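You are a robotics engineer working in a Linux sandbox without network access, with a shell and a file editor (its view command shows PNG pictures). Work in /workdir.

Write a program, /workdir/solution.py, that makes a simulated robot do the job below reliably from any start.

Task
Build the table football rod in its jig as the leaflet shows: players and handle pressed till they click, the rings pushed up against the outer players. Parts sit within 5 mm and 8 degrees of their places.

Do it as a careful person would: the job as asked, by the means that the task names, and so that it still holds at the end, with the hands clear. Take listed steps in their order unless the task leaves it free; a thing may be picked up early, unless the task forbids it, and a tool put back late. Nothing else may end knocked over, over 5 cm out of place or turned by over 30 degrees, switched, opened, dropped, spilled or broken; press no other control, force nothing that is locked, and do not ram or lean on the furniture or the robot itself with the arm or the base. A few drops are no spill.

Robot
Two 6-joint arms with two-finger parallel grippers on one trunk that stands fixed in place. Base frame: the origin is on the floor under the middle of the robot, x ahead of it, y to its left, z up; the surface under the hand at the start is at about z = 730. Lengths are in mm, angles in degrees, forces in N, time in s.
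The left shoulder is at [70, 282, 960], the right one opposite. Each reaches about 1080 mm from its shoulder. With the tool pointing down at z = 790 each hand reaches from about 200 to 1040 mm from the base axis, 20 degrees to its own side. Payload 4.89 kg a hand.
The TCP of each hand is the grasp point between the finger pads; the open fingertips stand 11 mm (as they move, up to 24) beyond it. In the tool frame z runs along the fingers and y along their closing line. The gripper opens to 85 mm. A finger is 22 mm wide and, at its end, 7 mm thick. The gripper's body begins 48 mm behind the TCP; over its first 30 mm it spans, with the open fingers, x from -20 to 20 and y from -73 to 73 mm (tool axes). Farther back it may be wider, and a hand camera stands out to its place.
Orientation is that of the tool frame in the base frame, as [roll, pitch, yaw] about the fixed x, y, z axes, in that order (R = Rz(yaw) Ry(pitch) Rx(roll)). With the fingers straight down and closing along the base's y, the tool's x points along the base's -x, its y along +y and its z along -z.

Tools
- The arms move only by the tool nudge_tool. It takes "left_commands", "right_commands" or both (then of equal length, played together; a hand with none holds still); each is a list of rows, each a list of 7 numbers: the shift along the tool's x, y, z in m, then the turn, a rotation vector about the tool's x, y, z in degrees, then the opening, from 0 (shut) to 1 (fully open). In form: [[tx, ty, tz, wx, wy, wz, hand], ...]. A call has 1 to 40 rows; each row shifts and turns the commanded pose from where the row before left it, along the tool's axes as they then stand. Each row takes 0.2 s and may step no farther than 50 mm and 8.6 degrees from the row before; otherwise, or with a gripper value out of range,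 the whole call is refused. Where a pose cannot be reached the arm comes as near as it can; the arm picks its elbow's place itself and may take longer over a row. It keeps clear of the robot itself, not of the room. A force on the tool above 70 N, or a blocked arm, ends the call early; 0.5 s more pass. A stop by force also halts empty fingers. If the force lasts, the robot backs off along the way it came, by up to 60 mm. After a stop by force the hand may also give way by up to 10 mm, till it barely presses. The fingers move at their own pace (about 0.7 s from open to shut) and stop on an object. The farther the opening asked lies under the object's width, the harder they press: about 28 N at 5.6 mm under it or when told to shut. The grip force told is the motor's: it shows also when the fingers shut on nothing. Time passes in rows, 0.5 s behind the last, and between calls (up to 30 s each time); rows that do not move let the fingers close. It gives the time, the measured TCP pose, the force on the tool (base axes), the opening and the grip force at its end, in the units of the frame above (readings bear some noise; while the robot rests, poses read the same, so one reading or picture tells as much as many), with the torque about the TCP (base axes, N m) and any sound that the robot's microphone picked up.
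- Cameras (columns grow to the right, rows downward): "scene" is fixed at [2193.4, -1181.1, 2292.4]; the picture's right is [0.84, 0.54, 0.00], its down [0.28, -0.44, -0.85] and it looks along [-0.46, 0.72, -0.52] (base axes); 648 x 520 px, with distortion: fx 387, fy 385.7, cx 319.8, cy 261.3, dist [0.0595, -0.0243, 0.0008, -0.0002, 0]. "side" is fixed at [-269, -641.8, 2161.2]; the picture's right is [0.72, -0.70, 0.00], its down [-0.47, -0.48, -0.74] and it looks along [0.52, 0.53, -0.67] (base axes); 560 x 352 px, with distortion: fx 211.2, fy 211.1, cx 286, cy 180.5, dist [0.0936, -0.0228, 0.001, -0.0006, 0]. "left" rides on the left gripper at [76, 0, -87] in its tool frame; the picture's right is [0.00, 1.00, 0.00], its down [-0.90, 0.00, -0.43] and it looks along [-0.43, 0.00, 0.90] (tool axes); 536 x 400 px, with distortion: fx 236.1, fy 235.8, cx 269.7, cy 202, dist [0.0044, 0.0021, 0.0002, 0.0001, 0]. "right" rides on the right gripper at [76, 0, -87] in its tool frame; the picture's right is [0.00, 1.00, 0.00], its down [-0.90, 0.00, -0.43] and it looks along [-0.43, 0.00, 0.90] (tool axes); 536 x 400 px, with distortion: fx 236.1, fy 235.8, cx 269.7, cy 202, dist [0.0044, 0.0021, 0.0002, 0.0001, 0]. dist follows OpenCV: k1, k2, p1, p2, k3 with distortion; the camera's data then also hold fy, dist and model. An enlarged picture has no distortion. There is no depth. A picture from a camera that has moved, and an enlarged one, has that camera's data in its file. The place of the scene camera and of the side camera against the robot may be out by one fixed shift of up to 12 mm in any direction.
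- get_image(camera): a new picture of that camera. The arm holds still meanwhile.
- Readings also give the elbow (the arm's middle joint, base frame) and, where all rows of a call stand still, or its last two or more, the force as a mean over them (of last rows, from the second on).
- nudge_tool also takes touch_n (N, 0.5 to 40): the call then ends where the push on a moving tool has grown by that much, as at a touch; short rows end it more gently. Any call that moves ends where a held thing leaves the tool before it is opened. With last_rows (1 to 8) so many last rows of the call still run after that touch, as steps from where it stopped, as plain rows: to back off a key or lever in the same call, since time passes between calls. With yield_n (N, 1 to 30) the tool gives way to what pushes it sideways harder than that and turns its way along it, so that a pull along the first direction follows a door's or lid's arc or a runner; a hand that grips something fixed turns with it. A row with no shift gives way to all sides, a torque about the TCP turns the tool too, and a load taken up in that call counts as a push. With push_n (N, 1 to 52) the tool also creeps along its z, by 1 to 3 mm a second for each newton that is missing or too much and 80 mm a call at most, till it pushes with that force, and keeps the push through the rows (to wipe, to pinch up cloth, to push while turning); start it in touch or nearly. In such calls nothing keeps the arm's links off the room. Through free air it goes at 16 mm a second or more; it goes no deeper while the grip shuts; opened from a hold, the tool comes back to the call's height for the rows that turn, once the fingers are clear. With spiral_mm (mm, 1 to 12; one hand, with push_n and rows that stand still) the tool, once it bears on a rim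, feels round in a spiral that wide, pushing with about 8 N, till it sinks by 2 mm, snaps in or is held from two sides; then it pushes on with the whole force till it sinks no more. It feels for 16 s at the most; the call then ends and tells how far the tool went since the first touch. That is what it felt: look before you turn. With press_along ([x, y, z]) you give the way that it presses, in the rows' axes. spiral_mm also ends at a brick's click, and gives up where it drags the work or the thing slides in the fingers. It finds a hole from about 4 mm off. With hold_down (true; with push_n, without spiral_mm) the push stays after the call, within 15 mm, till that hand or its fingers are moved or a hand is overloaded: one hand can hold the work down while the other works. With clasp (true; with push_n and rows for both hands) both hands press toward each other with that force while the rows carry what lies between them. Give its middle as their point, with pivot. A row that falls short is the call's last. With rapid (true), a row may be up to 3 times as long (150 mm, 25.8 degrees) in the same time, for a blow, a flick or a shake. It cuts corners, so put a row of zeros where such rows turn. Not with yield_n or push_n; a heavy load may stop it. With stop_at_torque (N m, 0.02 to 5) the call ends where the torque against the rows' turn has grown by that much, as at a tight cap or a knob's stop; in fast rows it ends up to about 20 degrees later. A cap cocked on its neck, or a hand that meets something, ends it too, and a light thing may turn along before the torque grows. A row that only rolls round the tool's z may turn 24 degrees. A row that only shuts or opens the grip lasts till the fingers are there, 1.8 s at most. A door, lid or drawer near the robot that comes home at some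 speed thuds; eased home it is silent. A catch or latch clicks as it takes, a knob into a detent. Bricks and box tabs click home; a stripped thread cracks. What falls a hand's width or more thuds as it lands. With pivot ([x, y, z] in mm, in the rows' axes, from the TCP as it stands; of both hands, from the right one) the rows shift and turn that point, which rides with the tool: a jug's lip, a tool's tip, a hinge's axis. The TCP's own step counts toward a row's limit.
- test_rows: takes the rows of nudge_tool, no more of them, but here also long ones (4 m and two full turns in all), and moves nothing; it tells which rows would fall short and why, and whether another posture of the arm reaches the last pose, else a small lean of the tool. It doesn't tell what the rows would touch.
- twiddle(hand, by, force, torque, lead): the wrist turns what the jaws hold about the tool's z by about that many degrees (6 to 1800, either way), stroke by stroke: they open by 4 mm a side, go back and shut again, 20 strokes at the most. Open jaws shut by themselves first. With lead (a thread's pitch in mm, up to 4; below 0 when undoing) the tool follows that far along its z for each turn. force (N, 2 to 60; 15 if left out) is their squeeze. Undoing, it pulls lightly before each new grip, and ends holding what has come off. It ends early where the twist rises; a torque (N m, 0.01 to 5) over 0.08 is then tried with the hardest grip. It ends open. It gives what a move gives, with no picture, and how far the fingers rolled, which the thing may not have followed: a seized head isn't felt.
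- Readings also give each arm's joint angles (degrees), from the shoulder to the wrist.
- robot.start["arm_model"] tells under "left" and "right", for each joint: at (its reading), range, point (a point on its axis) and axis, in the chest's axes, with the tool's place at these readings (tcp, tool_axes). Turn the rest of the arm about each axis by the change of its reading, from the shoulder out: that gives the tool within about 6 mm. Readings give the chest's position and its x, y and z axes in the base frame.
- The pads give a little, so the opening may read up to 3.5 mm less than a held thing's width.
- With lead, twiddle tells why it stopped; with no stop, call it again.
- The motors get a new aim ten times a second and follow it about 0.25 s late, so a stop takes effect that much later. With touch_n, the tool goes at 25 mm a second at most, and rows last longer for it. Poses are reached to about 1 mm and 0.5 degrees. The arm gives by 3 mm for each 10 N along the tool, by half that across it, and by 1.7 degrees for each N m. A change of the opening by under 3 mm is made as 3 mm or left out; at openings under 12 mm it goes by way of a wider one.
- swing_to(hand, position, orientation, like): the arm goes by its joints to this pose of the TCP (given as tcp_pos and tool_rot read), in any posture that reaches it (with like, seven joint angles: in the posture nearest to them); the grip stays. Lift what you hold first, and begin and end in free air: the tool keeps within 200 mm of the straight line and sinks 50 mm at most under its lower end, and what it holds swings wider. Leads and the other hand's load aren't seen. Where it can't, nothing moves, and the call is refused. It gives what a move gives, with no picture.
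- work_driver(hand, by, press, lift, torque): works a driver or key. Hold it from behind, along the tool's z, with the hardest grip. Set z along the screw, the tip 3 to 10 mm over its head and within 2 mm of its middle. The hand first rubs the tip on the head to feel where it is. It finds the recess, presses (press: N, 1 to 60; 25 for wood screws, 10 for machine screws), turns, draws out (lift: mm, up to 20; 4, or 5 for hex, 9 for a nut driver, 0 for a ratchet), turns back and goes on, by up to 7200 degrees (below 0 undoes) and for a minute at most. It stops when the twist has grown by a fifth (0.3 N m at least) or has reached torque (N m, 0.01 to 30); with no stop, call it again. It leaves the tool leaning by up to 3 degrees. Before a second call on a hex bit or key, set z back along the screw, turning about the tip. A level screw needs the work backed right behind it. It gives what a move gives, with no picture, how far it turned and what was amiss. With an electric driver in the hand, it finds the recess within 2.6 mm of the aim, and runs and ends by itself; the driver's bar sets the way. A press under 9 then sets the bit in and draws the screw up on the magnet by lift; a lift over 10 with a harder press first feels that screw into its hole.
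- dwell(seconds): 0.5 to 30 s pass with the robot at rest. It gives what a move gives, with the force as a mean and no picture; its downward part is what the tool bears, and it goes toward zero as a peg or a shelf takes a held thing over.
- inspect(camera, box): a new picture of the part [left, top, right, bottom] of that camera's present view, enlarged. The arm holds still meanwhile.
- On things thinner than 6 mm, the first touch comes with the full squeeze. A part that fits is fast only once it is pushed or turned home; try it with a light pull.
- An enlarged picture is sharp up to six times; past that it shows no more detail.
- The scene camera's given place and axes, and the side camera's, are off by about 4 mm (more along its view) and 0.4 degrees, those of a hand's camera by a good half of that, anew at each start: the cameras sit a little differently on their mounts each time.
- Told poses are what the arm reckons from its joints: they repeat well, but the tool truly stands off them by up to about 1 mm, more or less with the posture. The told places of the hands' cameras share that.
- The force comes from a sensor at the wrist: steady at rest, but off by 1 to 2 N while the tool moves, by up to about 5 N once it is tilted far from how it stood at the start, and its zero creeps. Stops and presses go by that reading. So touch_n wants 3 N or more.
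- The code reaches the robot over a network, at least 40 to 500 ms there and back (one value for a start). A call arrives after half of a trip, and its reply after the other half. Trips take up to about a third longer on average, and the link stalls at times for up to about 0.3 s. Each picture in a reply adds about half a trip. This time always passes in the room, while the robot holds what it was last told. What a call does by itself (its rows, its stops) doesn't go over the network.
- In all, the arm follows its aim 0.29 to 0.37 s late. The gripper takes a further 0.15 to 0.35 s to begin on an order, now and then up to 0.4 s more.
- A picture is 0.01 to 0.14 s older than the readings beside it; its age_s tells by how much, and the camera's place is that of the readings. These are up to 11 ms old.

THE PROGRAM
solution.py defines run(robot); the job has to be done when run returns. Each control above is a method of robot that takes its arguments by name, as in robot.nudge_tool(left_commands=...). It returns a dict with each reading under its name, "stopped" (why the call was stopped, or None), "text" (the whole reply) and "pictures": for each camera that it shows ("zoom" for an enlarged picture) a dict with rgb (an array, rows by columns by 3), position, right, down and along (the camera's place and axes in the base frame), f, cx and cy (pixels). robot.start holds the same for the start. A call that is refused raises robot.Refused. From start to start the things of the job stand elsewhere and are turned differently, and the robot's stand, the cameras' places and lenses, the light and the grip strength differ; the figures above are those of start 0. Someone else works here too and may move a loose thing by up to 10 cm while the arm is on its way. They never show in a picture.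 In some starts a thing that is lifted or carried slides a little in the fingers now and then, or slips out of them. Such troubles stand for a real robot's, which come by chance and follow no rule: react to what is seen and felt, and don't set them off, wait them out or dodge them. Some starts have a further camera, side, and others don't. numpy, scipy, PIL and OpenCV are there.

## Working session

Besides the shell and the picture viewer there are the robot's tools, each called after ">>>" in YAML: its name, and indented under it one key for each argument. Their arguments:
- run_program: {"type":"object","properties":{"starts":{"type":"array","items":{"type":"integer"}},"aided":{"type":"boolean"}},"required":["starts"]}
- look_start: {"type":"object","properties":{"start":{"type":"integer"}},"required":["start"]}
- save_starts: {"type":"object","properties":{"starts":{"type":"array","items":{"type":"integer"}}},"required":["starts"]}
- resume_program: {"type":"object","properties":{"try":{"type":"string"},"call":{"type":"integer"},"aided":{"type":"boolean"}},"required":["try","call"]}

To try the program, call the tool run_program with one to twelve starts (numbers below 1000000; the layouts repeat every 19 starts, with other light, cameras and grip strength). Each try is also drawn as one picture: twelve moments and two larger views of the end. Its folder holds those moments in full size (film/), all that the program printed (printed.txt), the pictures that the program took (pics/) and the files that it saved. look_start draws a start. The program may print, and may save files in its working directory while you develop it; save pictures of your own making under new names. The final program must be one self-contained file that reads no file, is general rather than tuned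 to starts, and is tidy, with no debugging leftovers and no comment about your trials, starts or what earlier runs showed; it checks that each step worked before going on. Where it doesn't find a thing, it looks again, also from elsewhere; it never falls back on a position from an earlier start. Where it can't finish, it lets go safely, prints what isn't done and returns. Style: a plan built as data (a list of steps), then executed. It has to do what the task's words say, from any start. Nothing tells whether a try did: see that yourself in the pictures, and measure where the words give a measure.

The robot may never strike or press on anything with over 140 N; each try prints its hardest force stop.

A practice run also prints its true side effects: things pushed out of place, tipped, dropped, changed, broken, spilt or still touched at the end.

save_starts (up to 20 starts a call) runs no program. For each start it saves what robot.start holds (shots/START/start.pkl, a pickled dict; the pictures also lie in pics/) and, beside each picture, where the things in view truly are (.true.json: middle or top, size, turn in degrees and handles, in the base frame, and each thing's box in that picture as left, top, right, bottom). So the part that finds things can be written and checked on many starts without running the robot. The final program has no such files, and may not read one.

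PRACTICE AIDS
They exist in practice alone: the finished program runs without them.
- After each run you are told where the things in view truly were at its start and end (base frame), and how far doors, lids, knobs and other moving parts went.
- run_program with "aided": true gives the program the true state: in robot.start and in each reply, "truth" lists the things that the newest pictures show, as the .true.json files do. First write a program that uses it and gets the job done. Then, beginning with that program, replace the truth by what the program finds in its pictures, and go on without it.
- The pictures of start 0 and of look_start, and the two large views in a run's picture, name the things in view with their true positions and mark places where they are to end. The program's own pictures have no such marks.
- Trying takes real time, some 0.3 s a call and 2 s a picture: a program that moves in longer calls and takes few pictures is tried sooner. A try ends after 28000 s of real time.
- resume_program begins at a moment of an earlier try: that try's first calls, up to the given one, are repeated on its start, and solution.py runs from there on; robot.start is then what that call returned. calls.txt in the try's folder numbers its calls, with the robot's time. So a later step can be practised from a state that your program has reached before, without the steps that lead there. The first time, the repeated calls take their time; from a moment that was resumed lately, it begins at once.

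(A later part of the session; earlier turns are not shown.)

>>> run_program:
  starts: [510,511,512,513,514,515]
  aided: true

```text
start 510: the program ran to its end; ended at 744 s after 450 calls; force stops 0; side effects: none; picture: runs/058_start510/film.png
truly, at the start (base frame, mm): player back shell middle [439.0, 405.0, 739.0], turned -140.0 degrees; player back shell middle [383.0, -166.0, 739.0], turned 33.0 degrees; player back shell middle [420.0, -322.0, 739.0], turned 63.0 degrees; football rod middle [681.0, -30.0, 758.0], turned 0.0 degrees; spacer middle [622.0, 124.0, 749.0], turned 0.0 degrees; buffer middle [622.0, -24.0, 751.0], turned 91.0 degrees; spacer middle [622.0, 199.0, 749.0], turned 0.0 degrees; buffer middle [622.0, -89.0, 751.0], turned -90.0 degrees; bearing middle [622.0, 55.0, 753.0], turned 180.0 degrees; player front shell middle [441.0, 298.0, 737.0], turned 91.0 degrees; player front shell middle [371.0, 84.0, 737.0], turned 52.0 degrees; player front shell middle [483.0, -515.0, 737.0], turned -37.0 degrees; rod handle middle [622.0, -205.0, 750.0], turned -2.0 degrees; leaflet middle [814.0, -95.0, 863.0], turned -92.0 degrees
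truly, at the end (base frame, mm): player back shell middle [505.0, 199.0, 770.0], turned -90.0 degrees; player back shell middle [506.0, 11.0, 770.0], turned -90.0 degrees; player back shell middle [507.0, -180.0, 770.0], turned -90.0 degrees; football rod middle [525.0, -24.0, 775.0], turned -180.0 degrees; spacer middle [525.0, -204.0, 774.0], turned 180.0 degrees; buffer middle [525.0, 242.0, 774.0], turned -1.0 degrees; spacer middle [525.0, 222.0, 774.0], turned 0.0 degrees; buffer middle [525.0, -224.0, 774.0], turned -180.0 degrees; bearing middle [525.0, -248.0, 774.0], turned -180.0 degrees; player front shell middle [505.0, 199.0, 782.0], turned -90.0 degrees; player front shell middle [506.0, 11.0, 782.0], turned -90.0 degrees; player front shell middle [507.0, -180.0, 782.0], turned -90.0 degrees; rod handle middle [526.0, -324.0, 774.0], turned 1.0 degrees; wash nozzle middle [420.0, -840.0, 746.0], turned -90.0 degrees; wash nozzle middle [480.0, -840.0, 746.0], turned -90.0 degrees; wash nozzle middle [540.0, -840.0, 746.0], turned -90.0 degrees
Trouble in 'lay the left back shell': the back shell slipped out of the fingers
Trouble in 'lay the middle front shell': the front shell slipped out of the fingers
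The rod is built.

start 511: the program ran to its end; ended at 666 s after 444 calls; force stops 0; side effects: none; picture: runs/058_start511/film.png
truly, at the start (base frame, mm): player back shell middle [543.0, 272.0, 739.0], turned -101.0 degrees; player back shell middle [542.0, -304.0, 739.0], turned 79.0 degrees; player back shell middle [622.0, -455.0, 739.0], turned -13.0 degrees; football rod middle [781.0, -80.0, 758.0], turned 0.0 degrees; spacer middle [722.0, 74.0, 749.0], turned 0.0 degrees; buffer middle [722.0, -74.0, 751.0], turned 91.0 degrees; spacer middle [722.0, 149.0, 749.0], turned 0.0 degrees; buffer middle [722.0, -139.0, 751.0], turned -90.0 degrees; bearing middle [722.0, 5.0, 753.0], turned 180.0 degrees; player front shell middle [714.0, 279.0, 737.0], turned -17.0 degrees; player front shell middle [476.0, 152.0, 737.0], turned 164.0 degrees; player front shell middle [514.0, -465.0, 737.0], turned 49.0 degrees; rod handle middle [722.0, -255.0, 750.0], turned -2.0 degrees; leaflet middle [969.0, -119.0, 863.0], turned -87.0 degrees
truly, at the end (base frame, mm): player back shell middle [607.0, 149.0, 770.0], turned -90.0 degrees; player back shell middle [606.0, -40.0, 770.0], turned -90.0 degrees; player back shell middle [605.0, -230.0, 770.0], turned -90.0 degrees; football rod middle [625.0, -73.0, 775.0], turned 180.0 degrees; spacer middle [625.0, -253.0, 774.0], turned 0.0 degrees; buffer middle [625.0, 193.0, 774.0], turned 180.0 degrees; spacer middle [625.0, 173.0, 774.0], turned 0.0 degrees; buffer middle [624.0, -273.0, 774.0], turned 0.0 degrees; bearing middle [624.0, -297.0, 774.0], turned 0.0 degrees; player front shell middle [607.0, 149.0, 782.0], turned -90.0 degrees; player front shell middle [606.0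, -40.0, 782.0], turned -90.0 degrees; player front shell middle [605.0, -229.0, 782.0], turned -91.0 degrees; rod handle middle [624.0, -373.0, 774.0], turned 5.0 degrees
Trouble in 'lay the middle front shell': the front shell slipped out of the fingers
The rod is built.

start 512: the program ran to its end; ended at 920 s after 515 calls; force stops 0; side effects: none; picture: runs/058_start512/film.png
truly, at the start (base frame, mm): player back shell middle [370.0, 328.0, 739.0], turned 141.0 degrees; player back shell middle [348.0, -118.0, 739.0], turned 53.0 degrees; player back shell middle [538.0, -396.0, 739.0], turned 177.0 degrees; football rod middle [681.0, -30.0, 758.0], turned 0.0 degrees; spacer middle [622.0, 124.0, 749.0], turned 0.0 degrees; buffer middle [622.0, -24.0, 751.0], turned 91.0 degrees; spacer middle [622.0, 199.0, 749.0], turned 0.0 degrees; buffer middle [622.0, -89.0, 751.0], turned -90.0 degrees; bearing middle [622.0, 55.0, 753.0], turned 180.0 degrees; player front shell middle [513.0, 325.0, 737.0], turned 60.0 degrees; player front shell middle [365.0, 105.0, 737.0], turned -4.0 degrees; player front shell middle [318.0, -324.0, 737.0], turned -13.0 degrees; rod handle middle [622.0, -205.0, 750.0], turned -2.0 degrees; leaflet middle [869.0, -17.0, 863.0], turned -90.0 degrees
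truly, at the end (base frame, mm): player back shell middle [506.0, 200.0, 770.0], turned -90.0 degrees; player back shell middle [506.0, 11.0, 770.0], turned -90.0 degrees; player back shell middle [507.0, -180.0, 770.0], turned -90.0 degrees; football rod middle [525.0, -24.0, 775.0], turned -180.0 degrees; spacer middle [526.0, -204.0, 774.0], turned 0.0 degrees; buffer middle [524.0, 243.0, 774.0], turned 179.0 degrees; spacer middle [524.0, 223.0, 774.0], turned 0.0 degrees; buffer middle [526.0, -224.0, 774.0], turned 1.0 degrees; bearing middle [526.0, -248.0, 774.0], turned -180.0 degrees; player front shell middle [506.0, 200.0, 782.0], turned -90.0 degrees; player front shell middle [506.0, 10.0, 782.0], turned -90.0 degrees; player front shell middle [507.0, -180.0, 782.0], turned -90.0 degrees; rod handle middle [527.0, -324.0, 774.0], turned 1.0 degrees; wash nozzle middle [420.0, -840.0, 746.0], turned -90.0 degrees; wash nozzle middle [480.0, -840.0, 746.0], turned -90.0 degrees; wash nozzle middle [540.0, -840.0, 746.0], turned -90.0 degrees
Trouble in 'lay the middle back shell': the back shell slipped out of the fingers
Trouble in 'lay the right front shell': the front shell slipped out of the fingers
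The rod is built.

start 513: the program ran to its end; ended at 936 s after 600 calls; force stops 0; side effects: none; picture: runs/058_start513/film.png
truly, at the start (base frame, mm): player back shell middle [520.0, 353.0, 739.0], turned -62.0 degrees; player back shell middle [617.0, -378.0, 739.0], turned -135.0 degrees; player back shell middle [499.0, -356.0, 739.0], turned 172.0 degrees; football rod middle [781.0, -80.0, 758.0], turned 0.0 degrees; spacer middle [722.0, 74.0, 749.0], turned 0.0 degrees; buffer middle [722.0, -74.0, 751.0], turned 91.0 degrees; spacer middle [722.0, 149.0, 749.0], turned 0.0 degrees; buffer middle [722.0, -139.0, 751.0], turned -90.0 degrees; bearing middle [722.0, 5.0, 753.0], turned 180.0 degrees; player front shell middle [658.0, 320.0, 737.0], turned 35.0 degrees; player front shell middle [468.0, -1.0, 737.0], turned 134.0 degrees; player front shell middle [548.0, -565.0, 737.0], turned -18.0 degrees; rod handle middle [722.0, -255.0, 750.0], turned -2.0 degrees
truly, at the end (base frame, mm): player back shell middle [607.0, 149.0, 770.0], turned -90.0 degrees; player back shell middle [606.0, -230.0, 770.0], turned -90.0 degrees; player back shell middle [606.0, -39.0, 770.0], turned -90.0 degrees; football rod middle [625.0, -73.0, 775.0], turned 180.0 degrees; spacer middle [625.0, -253.0, 774.0], turned 0.0 degrees; buffer middle [625.0, 192.0, 774.0], turned 178.0 degrees; spacer middle [625.0, 172.0, 774.0], turned 0.0 degrees; buffer middle [625.0, -273.0, 774.0], turned 180.0 degrees; bearing middle [625.0, -298.0, 774.0], turned 0.0 degrees; player front shell middle [607.0, 149.0, 782.0], turned -90.0 degrees; player front shell middle [606.0, -39.0, 782.0], turned -90.0 degrees; player front shell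 middle [606.0, -230.0, 782.0], turned -90.0 degrees; rod handle middle [625.0, -373.0, 774.0], turned 0.0 degrees
Trouble in 'lay the left back shell': the back shell slipped out of the fingers
Trouble in 'lay the right back shell': the back shell slipped out of the fingers
Trouble in 'lay the middle front shell': the front shell slipped out of the fingers
Trouble in 'lay the right front shell': the front shell slipped out of the fingers
The rod is built.

start 514: the program ran to its end; ended at 695 s after 446 calls; force stops 0; side effects: none; picture: runs/058_start514/film.png
truly, at the start (base frame, mm): player back shell middle [395.0, 318.0, 739.0], turned -118.0 degrees; player back shell middle [344.0, -220.0, 739.0], turned -4.0 degrees; player back shell middle [558.0, -427.0, 739.0], turned 103.0 degrees; football rod middle [631.0, -80.0, 758.0], turned 0.0 degrees; spacer middle [572.0, 74.0, 749.0], turned 0.0 degrees; buffer middle [572.0, -74.0, 751.0], turned 91.0 degrees; spacer middle [572.0, 149.0, 749.0], turned 0.0 degrees; buffer middle [572.0, -139.0, 751.0], turned -90.0 degrees; bearing middle [572.0, 5.0, 753.0], turned 180.0 degrees; player front shell middle [325.0, 133.0, 737.0], turned 11.0 degrees; player front shell middle [307.0, -75.0, 737.0], turned -1.0 degrees; player front shell middle [323.0, -465.0, 737.0], turned 11.0 degrees; rod handle middle [572.0, -255.0, 750.0], turned -2.0 degrees; leaflet middle [770.0, -185.0, 863.0], turned -92.0 degrees
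truly, at the end (base frame, mm): player back shell middle [456.0, 149.0, 770.0], turned -90.0 degrees; player back shell middle [457.0, -39.0, 770.0], turned -90.0 degrees; player back shell middle [457.0, -230.0, 770.0], turned -90.0 degrees; football rod middle [475.0, -73.0, 775.0], turned -180.0 degrees; spacer middle [476.0, -253.0, 774.0], turned 0.0 degrees; buffer middle [475.0, 192.0, 774.0], turned 6.0 degrees; spacer middle [475.0, 172.0, 774.0], turned 4.0 degrees; buffer middle [476.0, -273.0, 774.0], turned -180.0 degrees; bearing middle [476.0, -298.0, 774.0], turned -180.0 degrees; player front shell middle [456.0, 149.0, 782.0], turned -90.0 degrees; player front shell middle [457.0, -39.0, 782.0], turned -90.0 degrees; player front shell middle [457.0, -230.0, 782.0], turned -90.0 degrees; rod handle middle [476.0, -373.0, 774.0], turned 1.0 degrees; wash nozzle middle [430.0, -890.0, 746.0], turned -90.0 degrees; wash nozzle middle [370.0, -890.0, 746.0], turned -90.0 degrees; wash nozzle middle [490.0, -890.0, 746.0], turned -90.0 degrees
Trouble in 'lay the middle front shell': the front shell slipped out of the fingers
Trouble in 'lay the right front shell': the front shell slipped out of the fingers
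The rod is built.

start 515: the program ran to its end; ended at 940 s after 577 calls; force stops 0; side effects: none; picture: runs/058_start515/film.png
truly, at the start (base frame, mm): player back shell middle [625.0, 392.0, 739.0], turned -97.0 degrees; player back shell middle [368.0, -32.0, 739.0], turned -180.0 degrees; player back shell middle [522.0, -351.0, 739.0], turned 146.0 degrees; football rod middle [681.0, -30.0, 758.0], turned 0.0 degrees; spacer middle [622.0, 124.0, 749.0], turned 0.0 degrees; buffer middle [622.0, -24.0, 751.0], turned 91.0 degrees; spacer middle [622.0, 199.0, 749.0], turned 0.0 degrees; buffer middle [622.0, -89.0, 751.0], turned -90.0 degrees; bearing middle [622.0, 55.0, 753.0], turned 180.0 degrees; player front shell middle [383.0, 187.0, 737.0], turned 148.0 degrees; player front shell middle [425.0, 291.0, 737.0], turned 88.0 degrees; player front shell middle [576.0, -498.0, 737.0], turned 107.0 degrees; rod handle middle [622.0, -205.0, 750.0], turned -2.0 degrees; leaflet middle [879.0, 87.0, 863.0], turned -88.0 degrees
truly, at the end (base frame, mm): player back shell middle [506.0, 199.0, 770.0], turned -90.0 degrees; player back shell middle [506.0, 11.0, 770.0], turned -90.0 degrees; player back shell middle [506.0, -181.0, 770.0], turned -90.0 degrees; football rod middle [525.0, -23.0, 775.0], turned -180.0 degrees; spacer middle [526.0, -204.0, 774.0], turned 0.0 degrees; buffer middle [524.0, 242.0, 774.0], turned 180.0 degrees; spacer middle [525.0, 222.0, 774.0], turned 1.0 degrees; buffer middle [526.0, -224.0, 774.0], turned -180.0 degrees; bearing middle [526.0, -249.0, 774.0], turned 0.0 degrees; player front shell middle [506.0, -181.0, 782.0], turned -90.0 degrees; player front shell middle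 [506.0, 199.0, 782.0], turned -90.0 degrees; player front shell middle [506.0, 11.0, 782.0], turned -90.0 degrees; rod handle middle [526.0, -323.0, 774.0], turned 178.0 degrees; wash nozzle middle [420.0, -840.0, 746.0], turned -90.0 degrees; wash nozzle middle [480.0, -840.0, 746.0], turned -90.0 degrees; wash nozzle middle [540.0, -840.0, 746.0], turned -90.0 degrees
Trouble in 'lay the left back shell': the back shell slipped out of the fingers
Trouble in 'lay the middle back shell': the back shell slipped out of the fingers
Trouble in 'lay the middle front shell': the front shell slipped out of the fingers
Trouble in 'lay the middle front shell': the fingers met something on their way to the front shell
Trouble in 'lay the right front shell': the front shell slipped out of the fingers
The rod is built.
```

```bash
cd /workdir && bash final.sh && cp solution.py bak/final_1236.py && grep -n "DROPS\|pickle\|open(" solution.py
```

```text
1571 lines; notes left: 0
UNUSED in module {'grips', 'SIZE', 'cost', 'flat_looks', 'direct', 'CORNER', 'vital', 'length', 'CELL'}
```

>>> run_program:
  starts: [600,601,602,603,604,605,606,607,608,609]

```text
start 600: the program ran to its end; ended at 563 s after 387 calls; force stops 0; side effects: none; picture: runs/059_start600/film.png
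truly, at the start (base frame, mm): player back shell middle [457.0, 410.0, 739.0], turned -100.0 degrees; player back shell middle [366.0, -103.0, 739.0], turned -17.0 degrees; player back shell middle [456.0, -476.0, 739.0], turned 46.0 degrees; football rod middle [681.0, -30.0, 758.0], turned 0.0 degrees; spacer middle [622.0, 124.0, 749.0], turned 0.0 degrees; buffer middle [622.0, -24.0, 751.0], turned 91.0 degrees; spacer middle [622.0, 199.0, 749.0], turned 0.0 degrees; buffer middle [622.0, -89.0, 751.0], turned -90.0 degrees; bearing middle [622.0, 55.0, 753.0], turned 180.0 degrees; player front shell middle [368.0, 227.0, 737.0], turned -161.0 degrees; player front shell middle [356.0, 52.0, 737.0], turned -8.0 degrees; player front shell middle [453.0, -323.0, 737.0], turned -121.0 degrees; rod handle middle [622.0, -205.0, 750.0], turned -2.0 degrees; leaflet middle [826.0, -106.0, 863.0], turned -93.0 degrees
truly, at the end (base frame, mm): player back shell middle [505.0, 199.0, 770.0], turned -90.0 degrees; player back shell middle [506.0, 11.0, 770.0], turned -90.0 degrees; player back shell middle [507.0, -180.0, 770.0], turned -90.0 degrees; football rod middle [525.0, -23.0, 775.0], turned -180.0 degrees; spacer middle [526.0, -203.0, 774.0], turned 0.0 degrees; buffer middle [524.0, 242.0, 774.0], turned -2.0 degrees; spacer middle [524.0, 222.0, 774.0], turned 0.0 degrees; buffer middle [526.0, -223.0, 774.0], turned 0.0 degrees; bearing middle [526.0, -247.0, 774.0], turned 1.0 degrees; player front shell middle [505.0, 199.0, 782.0], turned -90.0 degrees; player front shell middle [506.0, 10.0, 782.0], turned -89.0 degrees; player front shell middle [507.0, -180.0, 782.0], turned -90.0 degrees; rod handle middle [527.0, -323.0, 774.0], turned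 0.0 degrees; wash nozzle middle [420.0, -840.0, 746.0], turned -90.0 degrees; wash nozzle middle [480.0, -840.0, 746.0], turned -90.0 degrees; wash nozzle middle [540.0, -840.0, 746.0], turned -90.0 degrees
The rod is built.

start 601: the program ran to its end; ended at 719 s after 465 calls; force stops 0; side effects: none; picture: runs/059_start601/film.png
truly, at the start (base frame, mm): player back shell middle [468.0, 264.0, 739.0], turned -123.0 degrees; player back shell middle [434.0, -75.0, 739.0], turned -169.0 degrees; player back shell middle [538.0, -362.0, 739.0], turned 45.0 degrees; football rod middle [731.0, -80.0, 758.0], turned 0.0 degrees; spacer middle [672.0, 74.0, 749.0], turned 0.0 degrees; buffer middle [672.0, -74.0, 751.0], turned 91.0 degrees; spacer middle [672.0, 149.0, 749.0], turned 0.0 degrees; buffer middle [672.0, -139.0, 751.0], turned -90.0 degrees; bearing middle [672.0, 5.0, 753.0], turned 180.0 degrees; player front shell middle [660.0, 278.0, 737.0], turned 84.0 degrees; player front shell middle [422.0, 67.0, 737.0], turned -125.0 degrees; player front shell middle [514.0, -508.0, 737.0], turned -110.0 degrees; rod handle middle [672.0, -255.0, 750.0], turned -2.0 degrees; leaflet middle [896.0, -113.0, 863.0], turned -84.0 degrees
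truly, at the end (base frame, mm): player back shell middle [555.0, 150.0, 770.0], turned -90.0 degrees; player back shell middle [556.0, -39.0, 770.0], turned -90.0 degrees; player back shell middle [557.0, -230.0, 770.0], turned -90.0 degrees; football rod middle [575.0, -74.0, 775.0], turned -180.0 degrees; spacer middle [576.0, -253.0, 774.0], turned -1.0 degrees; buffer middle [574.0, 193.0, 774.0], turned -180.0 degrees; spacer middle [574.0, 173.0, 774.0], turned 0.0 degrees; buffer middle [576.0, -273.0, 774.0], turned -180.0 degrees; bearing middle [576.0, -297.0, 774.0], turned -180.0 degrees; player front shell middle [555.0, 150.0, 782.0], turned -90.0 degrees; player front shell middle [556.0, -39.0, 782.0], turned -90.0 degrees; player front shell middle [557.0, -230.0, 782.0], turned -90.0 degrees; rod handle middle [576.0, -374.0, 774.0], turned 1.0 degrees; wash nozzle middle [470.0, -890.0, 746.0], turned -90.0 degrees
Trouble in 'lay the right back shell': the back shell slipped out of the fingers
The rod is built.

start 602: the program ran to its end; ended at 596 s after 385 calls; force stops 0; side effects: none; picture: runs/059_start602/film.png
truly, at the start (base frame, mm): player back shell middle [379.0, 190.0, 739.0], turned -150.0 degrees; player back shell middle [384.0, -168.0, 739.0], turned 9.0 degrees; player back shell middle [562.0, -482.0, 739.0], turned 4.0 degrees; football rod middle [681.0, -80.0, 758.0], turned 0.0 degrees; spacer middle [621.0, 74.0, 749.0], turned 0.0 degrees; buffer middle [622.0, -74.0, 751.0], turned 91.0 degrees; spacer middle [621.0, 149.0, 749.0], turned 0.0 degrees; buffer middle [622.0, -139.0, 751.0], turned -90.0 degrees; bearing middle [622.0, 5.0, 753.0], turned -180.0 degrees; player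 front shell middle [543.0, 311.0, 737.0], turned 44.0 degrees; player front shell middle [379.0, 7.0, 737.0], turned 23.0 degrees; player front shell middle [479.0, -354.0, 737.0], turned 63.0 degrees; rod handle middle [622.0, -255.0, 750.0], turned -2.0 degrees; leaflet middle [857.0, -44.0, 863.0], turned -82.0 degrees
truly, at the end (base frame, mm): player back shell middle [506.0, 149.0, 770.0], turned -90.0 degrees; player back shell middle [506.0, -39.0, 770.0], turned -90.0 degrees; player back shell middle [507.0, -230.0, 770.0], turned -90.0 degrees; football rod middle [525.0, -73.0, 775.0], turned -180.0 degrees; spacer middle [526.0, -253.0, 774.0], turned -180.0 degrees; buffer middle [524.0, 192.0, 774.0], turned 179.0 degrees; spacer middle [525.0, 172.0, 774.0], turned 1.0 degrees; buffer middle [526.0, -273.0, 774.0], turned 180.0 degrees; bearing middle [526.0, -297.0, 774.0], turned -180.0 degrees; player front shell middle [506.0, 149.0, 782.0], turned -90.0 degrees; player front shell middle [506.0, -39.0, 782.0], turned -90.0 degrees; player front shell middle [507.0, -230.0, 782.0], turned -90.0 degrees; rod handle middle [526.0, -373.0, 774.0], turned 1.0 degrees; wash nozzle middle [420.0, -890.0, 746.0], turned -90.0 degrees; wash nozzle middle [480.0, -890.0, 746.0], turned -90.0 degrees
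The rod is built.

start 603: the program ran to its end; ended at 782 s after 452 calls; force stops 0; side effects: none; picture: runs/059_start603/film.png
truly, at the start (base frame, mm): player back shell middle [362.0, 248.0, 739.0], turned -167.0 degrees; player back shell middle [369.0, -277.0, 739.0], turned -15.0 degrees; player back shell middle [559.0, -460.0, 739.0], turned -154.0 degrees; football rod middle [681.0, -80.0, 758.0], turned 0.0 degrees; spacer middle [622.0, 74.0, 749.0], turned 0.0 degrees; buffer middle [622.0, -74.0, 751.0], turned 91.0 degrees; spacer middle [622.0, 149.0, 749.0], turned 0.0 degrees; buffer middle [622.0, -139.0, 751.0], turned -90.0 degrees; bearing middle [622.0, 5.0, 753.0], turned 180.0 degrees; player front shell middle [565.0, 279.0, 737.0], turned 115.0 degrees; player front shell middle [388.0, -41.0, 737.0], turned 7.0 degrees; player front shell middle [399.0, -434.0, 737.0], turned -24.0 degrees; rod handle middle [622.0, -255.0, 750.0], turned -2.0 degrees; leaflet middle [838.0, 29.0, 863.0], turned -82.0 degrees
truly, at the end (base frame, mm): player back shell middle [507.0, 149.0, 770.0], turned -90.0 degrees; player back shell middle [506.0, -39.0, 770.0], turned -90.0 degrees; player back shell middle [505.0, -230.0, 770.0], turned -90.0 degrees; football rod middle [525.0, -73.0, 775.0], turned 180.0 degrees; spacer middle [524.0, -253.0, 774.0], turned 0.0 degrees; buffer middle [526.0, 192.0, 774.0], turned -180.0 degrees; spacer middle [526.0, 172.0, 774.0], turned 0.0 degrees; buffer middle [524.0, -273.0, 774.0], turned 179.0 degrees; bearing middle [524.0, -297.0, 774.0], turned 180.0 degrees; player front shell middle [507.0, 149.0, 782.0], turned -90.0 degrees; player front shell middle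 [506.0, -39.0, 782.0], turned -90.0 degrees; player front shell middle [505.0, -230.0, 782.0], turned -90.0 degrees; rod handle middle [523.0, -373.0, 774.0], turned 0.0 degrees; wash nozzle middle [420.0, -890.0, 746.0], turned -90.0 degrees; wash nozzle middle [480.0, -890.0, 746.0], turned -90.0 degrees
The rod is built.

start 604: the program ran to its end; ended at 659 s after 395 calls; force stops 0; side effects: none; picture: runs/059_start604/film.png
truly, at the start (base frame, mm): player back shell middle [358.0, 329.0, 739.0], turned -154.0 degrees; player back shell middle [335.0, -250.0, 739.0], turned 9.0 degrees; player back shell middle [350.0, -395.0, 739.0], turned -93.0 degrees; football rod middle [631.0, -130.0, 758.0], turned 0.0 degrees; spacer middle [571.0, 24.0, 749.0], turned 0.0 degrees; buffer middle [572.0, -124.0, 751.0], turned 91.0 degrees; spacer middle [572.0, 99.0, 749.0], turned 0.0 degrees; buffer middle [572.0, -189.0, 751.0], turned -90.0 degrees; bearing middle [572.0, -45.0, 753.0], turned 180.0 degrees; player front shell middle [321.0, -40.0, 737.0], turned -46.0 degrees; player front shell middle [370.0, 177.0, 737.0], turned 81.0 degrees; player front shell middle [532.0, -451.0, 737.0], turned -89.0 degrees; rod handle middle [572.0, -305.0, 750.0], turned -2.0 degrees; leaflet middle [799.0, -142.0, 863.0], turned -87.0 degrees; nail bag middle [1105.0, -265.0, 1175.0], turned 172.0 degrees; tip box middle [1105.0, -145.0, 1133.0], turned -168.0 degrees
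truly, at the end (base frame, mm): player back shell middle [457.0, 100.0, 770.0], turned -90.0 degrees; player back shell middle [457.0, -89.0, 770.0], turned -90.0 degrees; player back shell middle [456.0, -280.0, 770.0], turned -90.0 degrees; football rod middle [476.0, -123.0, 775.0], turned 180.0 degrees; spacer middle [475.0, -303.0, 774.0], turned 0.0 degrees; buffer middle [476.0, 143.0, 774.0], turned 0.0 degrees; spacer middle [476.0, 123.0, 774.0], turned 0.0 degrees; buffer middle [475.0, -323.0, 774.0], turned 0.0 degrees; bearing middle [475.0, -347.0, 774.0], turned -180.0 degrees; player front shell middle [457.0, -89.0, 782.0], turned -90.0 degrees; player front shell middle [457.0, 100.0, 782.0], turned -90.0 degrees; player front shell middle [456.0, -280.0, 782.0], turned -90.0 degrees; rod handle middle [475.0, -423.0, 774.0], turned 0.0 degrees
The rod is built.

start 605: the program ran to its end; ended at 730 s after 432 calls; force stops 0; side effects: none; picture: runs/059_start605/film.png
truly, at the start (base frame, mm): player back shell middle [439.0, 405.0, 739.0], turned -140.0 degrees; player back shell middle [383.0, -166.0, 739.0], turned 33.0 degrees; player back shell middle [420.0, -322.0, 739.0], turned 63.0 degrees; football rod middle [681.0, -30.0, 758.0], turned 0.0 degrees; spacer middle [622.0, 124.0, 749.0], turned 0.0 degrees; buffer middle [622.0, -24.0, 751.0], turned 91.0 degrees; spacer middle [622.0, 199.0, 749.0], turned 0.0 degrees; buffer middle [622.0, -89.0, 751.0], turned -90.0 degrees; bearing middle [622.0, 55.0, 753.0], turned 180.0 degrees; player front shell middle [441.0, 298.0, 737.0], turned 91.0 degrees; player front shell middle [371.0, 84.0, 737.0], turned 52.0 degrees; player front shell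 middle [483.0, -515.0, 737.0], turned -37.0 degrees; rod handle middle [622.0, -205.0, 750.0], turned -2.0 degrees; leaflet middle [814.0, -95.0, 863.0], turned -92.0 degrees
truly, at the end (base frame, mm): player back shell middle [506.0, 199.0, 770.0], turned -90.0 degrees; player back shell middle [506.0, 11.0, 770.0], turned -90.0 degrees; player back shell middle [506.0, -180.0, 770.0], turned -90.0 degrees; football rod middle [525.0, -23.0, 775.0], turned 180.0 degrees; spacer middle [525.0, -203.0, 774.0], turned 0.0 degrees; buffer middle [525.0, 243.0, 774.0], turned 0.0 degrees; spacer middle [525.0, 223.0, 774.0], turned 0.0 degrees; buffer middle [525.0, -223.0, 774.0], turned 0.0 degrees; bearing middle [525.0, -247.0, 774.0], turned 0.0 degrees; player front shell middle [506.0, 199.0, 782.0], turned -90.0 degrees; player front shell middle [506.0, 11.0, 782.0], turned -90.0 degrees; player front shell middle [506.0, -180.0, 782.0], turned -90.0 degrees; rod handle middle [525.0, -323.0, 774.0], turned 0.0 degrees; wash nozzle middle [420.0, -840.0, 746.0], turned -90.0 degrees; wash nozzle middle [480.0, -840.0, 746.0], turned -90.0 degrees; wash nozzle middle [540.0, -840.0, 746.0], turned -90.0 degrees
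Trouble in 'put the handle on': the handle slipped out of the fingers
The rod is built.

start 606: the program ran to its end; ended at 561 s after 385 calls; force stops 0; side effects: none; picture: runs/059_start606/film.png
truly, at the start (base frame, mm): player back shell middle [543.0, 272.0, 739.0], turned -101.0 degrees; player back shell middle [542.0, -304.0, 739.0], turned 79.0 degrees; player back shell middle [622.0, -455.0, 739.0], turned -13.0 degrees; football rod middle [781.0, -80.0, 758.0], turned 0.0 degrees; spacer middle [722.0, 74.0, 749.0], turned 0.0 degrees; buffer middle [722.0, -74.0, 751.0], turned 91.0 degrees; spacer middle [722.0, 149.0, 749.0], turned 0.0 degrees; buffer middle [722.0, -139.0, 751.0], turned -90.0 degrees; bearing middle [722.0, 5.0, 753.0], turned 180.0 degrees; player front shell middle [714.0, 279.0, 737.0], turned -17.0 degrees; player front shell middle [476.0, 152.0, 737.0], turned 164.0 degrees; player front shell middle [514.0, -465.0, 737.0], turned 49.0 degrees; rod handle middle [722.0, -255.0, 750.0], turned -2.0 degrees
truly, at the end (base frame, mm): player back shell middle [605.0, 149.0, 770.0], turned -90.0 degrees; player back shell middle [606.0, -39.0, 770.0], turned -90.0 degrees; player back shell middle [607.0, -230.0, 770.0], turned -90.0 degrees; football rod middle [625.0, -73.0, 775.0], turned -180.0 degrees; spacer middle [626.0, -253.0, 774.0], turned 0.0 degrees; buffer middle [624.0, 193.0, 774.0], turned -180.0 degrees; spacer middle [624.0, 173.0, 774.0], turned 0.0 degrees; buffer middle [626.0, -273.0, 774.0], turned -180.0 degrees; bearing middle [626.0, -297.0, 774.0], turned -180.0 degrees; player front shell middle [605.0, 149.0, 782.0], turned -90.0 degrees; player front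 shell middle [606.0, -39.0, 782.0], turned -90.0 degrees; player front shell middle [607.0, -230.0, 782.0], turned -90.0 degrees; rod handle middle [627.0, -373.0, 774.0], turned 1.0 degrees
The rod is built.

start 607: the program ran to its end; ended at 715 s after 444 calls; force stops 0; side effects: none; picture: runs/059_start607/film.png
truly, at the start (base frame, mm): player back shell middle [370.0, 328.0, 739.0], turned 141.0 degrees; player back shell middle [348.0, -118.0, 739.0], turned 53.0 degrees; player back shell middle [538.0, -396.0, 739.0], turned 177.0 degrees; football rod middle [681.0, -30.0, 758.0], turned 0.0 degrees; spacer middle [622.0, 124.0, 749.0], turned 0.0 degrees; buffer middle [622.0, -24.0, 751.0], turned 91.0 degrees; spacer middle [622.0, 199.0, 749.0], turned 0.0 degrees; buffer middle [622.0, -89.0, 751.0], turned -90.0 degrees; bearing middle [622.0, 55.0, 753.0], turned 180.0 degrees; player front shell middle [513.0, 325.0, 737.0], turned 60.0 degrees; player front shell middle [365.0, 105.0, 737.0], turned -4.0 degrees; player front shell middle [318.0, -324.0, 737.0], turned -13.0 degrees; rod handle middle [622.0, -205.0, 750.0], turned -2.0 degrees; leaflet middle [869.0, -17.0, 863.0], turned -90.0 degrees
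truly, at the end (base frame, mm): player back shell middle [507.0, 200.0, 770.0], turned -90.0 degrees; player back shell middle [507.0, 11.0, 770.0], turned -90.0 degrees; player back shell middle [507.0, -180.0, 770.0], turned -90.0 degrees; football rod middle [526.0, -23.0, 775.0], turned -180.0 degrees; spacer middle [526.0, -203.0, 774.0], turned 0.0 degrees; buffer middle [525.0, 244.0, 774.0], turned 1.0 degrees; spacer middle [525.0, 224.0, 774.0], turned 180.0 degrees; buffer middle [526.0, -224.0, 774.0], turned 176.0 degrees; bearing middle [526.0, -248.0, 774.0], turned 0.0 degrees; player front shell middle [507.0, 200.0, 782.0], turned -90.0 degrees; player front shell middle [507.0, 10.0, 782.0], turned -89.0 degrees; player front shell middle [507.0, -180.0, 782.0], turned -90.0 degrees; rod handle middle [526.0, -323.0, 774.0], turned 1.0 degrees; wash nozzle middle [420.0, -840.0, 746.0], turned -90.0 degrees; wash nozzle middle [480.0, -840.0, 746.0], turned -90.0 degrees; wash nozzle middle [540.0, -840.0, 746.0], turned -90.0 degrees
The rod is built.

start 608: the program ran to its end; ended at 587 s after 413 calls; force stops 0; side effects: none; picture: runs/059_start608/film.png
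truly, at the start (base frame, mm): player back shell middle [520.0, 353.0, 739.0], turned -62.0 degrees; player back shell middle [617.0, -378.0, 739.0], turned -135.0 degrees; player back shell middle [499.0, -356.0, 739.0], turned 172.0 degrees; football rod middle [781.0, -80.0, 758.0], turned 0.0 degrees; spacer middle [722.0, 74.0, 749.0], turned 0.0 degrees; buffer middle [722.0, -74.0, 751.0], turned 91.0 degrees; spacer middle [722.0, 149.0, 749.0], turned 0.0 degrees; buffer middle [722.0, -139.0, 751.0], turned -90.0 degrees; bearing middle [722.0, 5.0, 753.0], turned 180.0 degrees; player front shell middle [658.0, 320.0, 737.0], turned 35.0 degrees; player front shell middle [468.0, -1.0, 737.0], turned 134.0 degrees; player front shell middle [548.0, -565.0, 737.0], turned -18.0 degrees; rod handle middle [722.0, -255.0, 750.0], turned -2.0 degrees
truly, at the end (base frame, mm): player back shell middle [606.0, 150.0, 770.0], turned -90.0 degrees; player back shell middle [605.0, -230.0, 770.0], turned -90.0 degrees; player back shell middle [606.0, -39.0, 770.0], turned -90.0 degrees; football rod middle [625.0, -73.0, 775.0], turned 180.0 degrees; spacer middle [624.0, -253.0, 774.0], turned 0.0 degrees; buffer middle [625.0, 193.0, 774.0], turned 179.0 degrees; spacer middle [625.0, 173.0, 774.0], turned 0.0 degrees; buffer middle [624.0, -273.0, 774.0], turned 0.0 degrees; bearing middle [624.0, -298.0, 774.0], turned 180.0 degrees; player front shell middle [606.0, 150.0, 782.0], turned -90.0 degrees; player front shell middle [606.0, -40.0, 782.0], turned -90.0 degrees; player front shell middle [605.0, -230.0, 782.0], turned -90.0 degrees; rod handle middle [624.0, -373.0, 774.0], turned 0.0 degrees
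The rod is built.

start 609: the program ran to its end; ended at 651 s after 426 calls; force stops 0; side effects: none; picture: runs/059_start609/film.png
truly, at the start (base frame, mm): player back shell middle [395.0, 318.0, 739.0], turned -118.0 degrees; player back shell middle [344.0, -220.0, 739.0], turned -4.0 degrees; player back shell middle [558.0, -427.0, 739.0], turned 103.0 degrees; football rod middle [631.0, -80.0, 758.0], turned 0.0 degrees; spacer middle [572.0, 74.0, 749.0], turned 0.0 degrees; buffer middle [572.0, -74.0, 751.0], turned 91.0 degrees; spacer middle [572.0, 149.0, 749.0], turned 0.0 degrees; buffer middle [572.0, -139.0, 751.0], turned -90.0 degrees; bearing middle [572.0, 5.0, 753.0], turned 180.0 degrees; player front shell middle [325.0, 133.0, 737.0], turned 11.0 degrees; player front shell middle [307.0, -75.0, 737.0], turned -1.0 degrees; player front shell middle [323.0, -465.0, 737.0], turned 11.0 degrees; rod handle middle [572.0, -255.0, 750.0], turned -2.0 degrees; leaflet middle [770.0, -185.0, 863.0], turned -92.0 degrees; nail bag middle [1105.0, -215.0, 1175.0], turned 172.0 degrees
truly, at the end (base frame, mm): player back shell middle [457.0, 149.0, 770.0], turned -90.0 degrees; player back shell middle [456.0, -39.0, 770.0], turned -90.0 degrees; player back shell middle [455.0, -230.0, 770.0], turned -90.0 degrees; football rod middle [475.0, -73.0, 775.0], turned 180.0 degrees; spacer middle [474.0, -253.0, 774.0], turned 0.0 degrees; buffer middle [476.0, 192.0, 774.0], turned 0.0 degrees; spacer middle [476.0, 172.0, 774.0], turned 2.0 degrees; buffer middle [474.0, -273.0, 774.0], turned 0.0 degrees; bearing middle [473.0, -297.0, 774.0], turned 180.0 degrees; player front shell middle [457.0, 149.0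, 782.0], turned -90.0 degrees; player front shell middle [456.0, -39.0, 782.0], turned -90.0 degrees; player front shell middle [455.0, -230.0, 782.0], turned -90.0 degrees; rod handle middle [473.0, -373.0, 774.0], turned 179.0 degrees; wash nozzle middle [430.0, -890.0, 746.0], turned -90.0 degrees; wash nozzle middle [370.0, -890.0, 746.0], turned -90.0 degrees; wash nozzle middle [490.0, -890.0, 746.0], turned -90.0 degrees
The rod is built.
```

View /workdir/runs/059_start605/film.png

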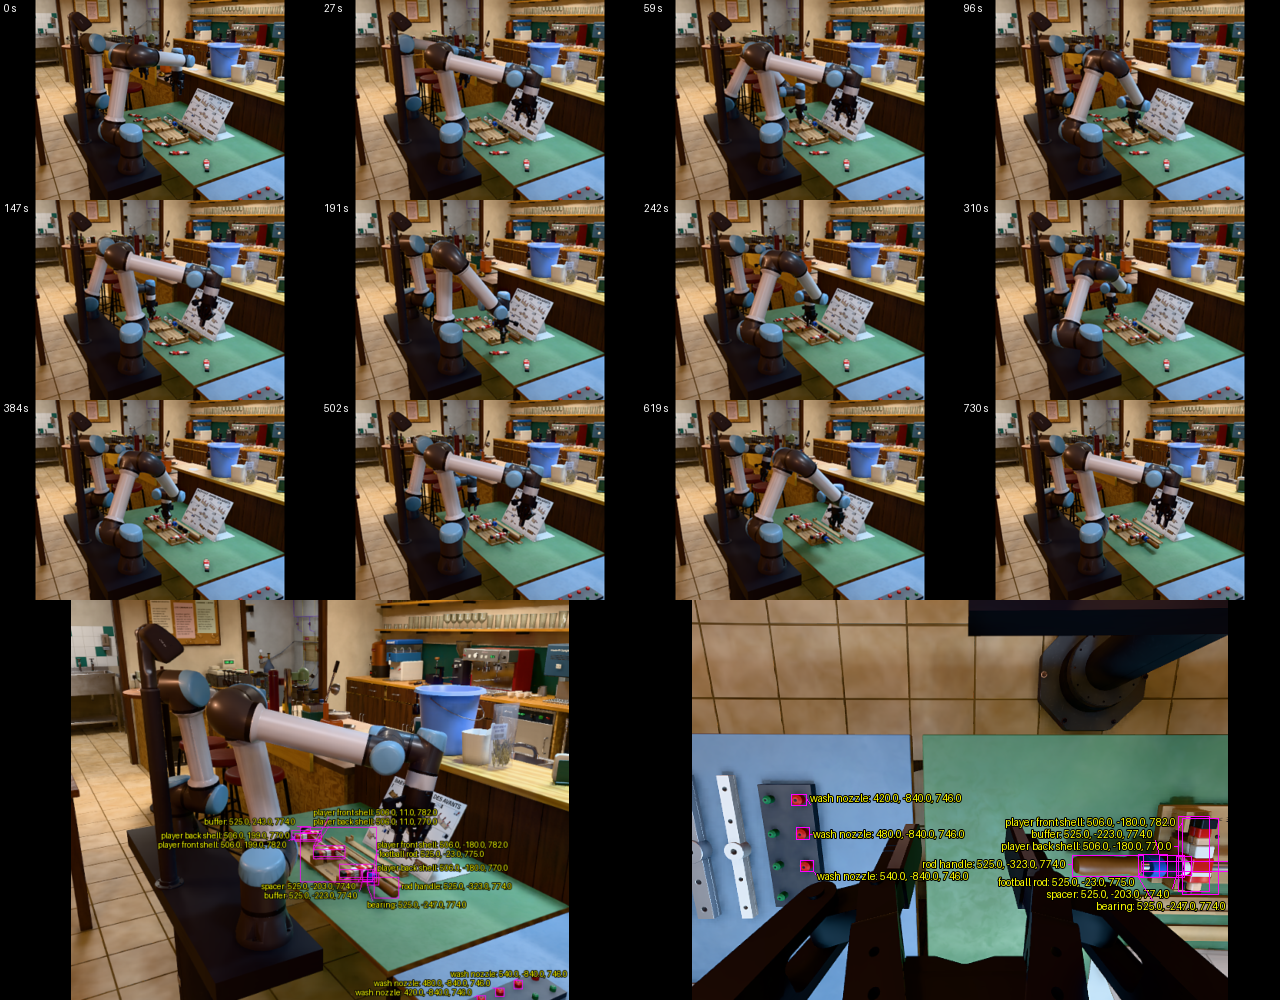

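```bash
cd /workdir && for s in 600 601 602 603 604 605 606 607 608 609; do d=runs/059_start$s; echo "$s: $(grep -c -i 'snap' $d/calls.txt) snaps, $(grep -c -i 'pop' $d/calls.txt) pops, $(grep -ci thud $d/calls.txt) thuds, pics $(ls $d/pics/*.png | wc -l)"; done; head -5 runs/059_start603/calls.txt | cut -c1-250; ls runs/059_start603
```

```text
600: 0 snaps, 0 pops, 0 thuds, pics 87
601: 0 snaps, 0 pops, 0 thuds, pics 101
602: 0 snaps, 0 pops, 0 thuds, pics 88
603: 0 snaps, 0 pops, 0 thuds, pics 110
604: 0 snaps, 0 pops, 0 thuds, pics 87
605: 0 snaps, 0 pops, 0 thuds, pics 96
606: 0 snaps, 0 pops, 0 thuds, pics 86
607: 0 snaps, 0 pops, 0 thuds, pics 104
608: 0 snaps, 0 pops, 0 thuds, pics 94
609: 0 snaps, 0 pops, 0 thuds, pics 93
1 2.8 s nudge_tool
2 5.7 s nudge_tool
3 6.9 s nudge_tool
4 7.2 s get_image
5 10.4 s nudge_tool
calls.txt
film
film.png
pics
printed.txt
solution.py
```

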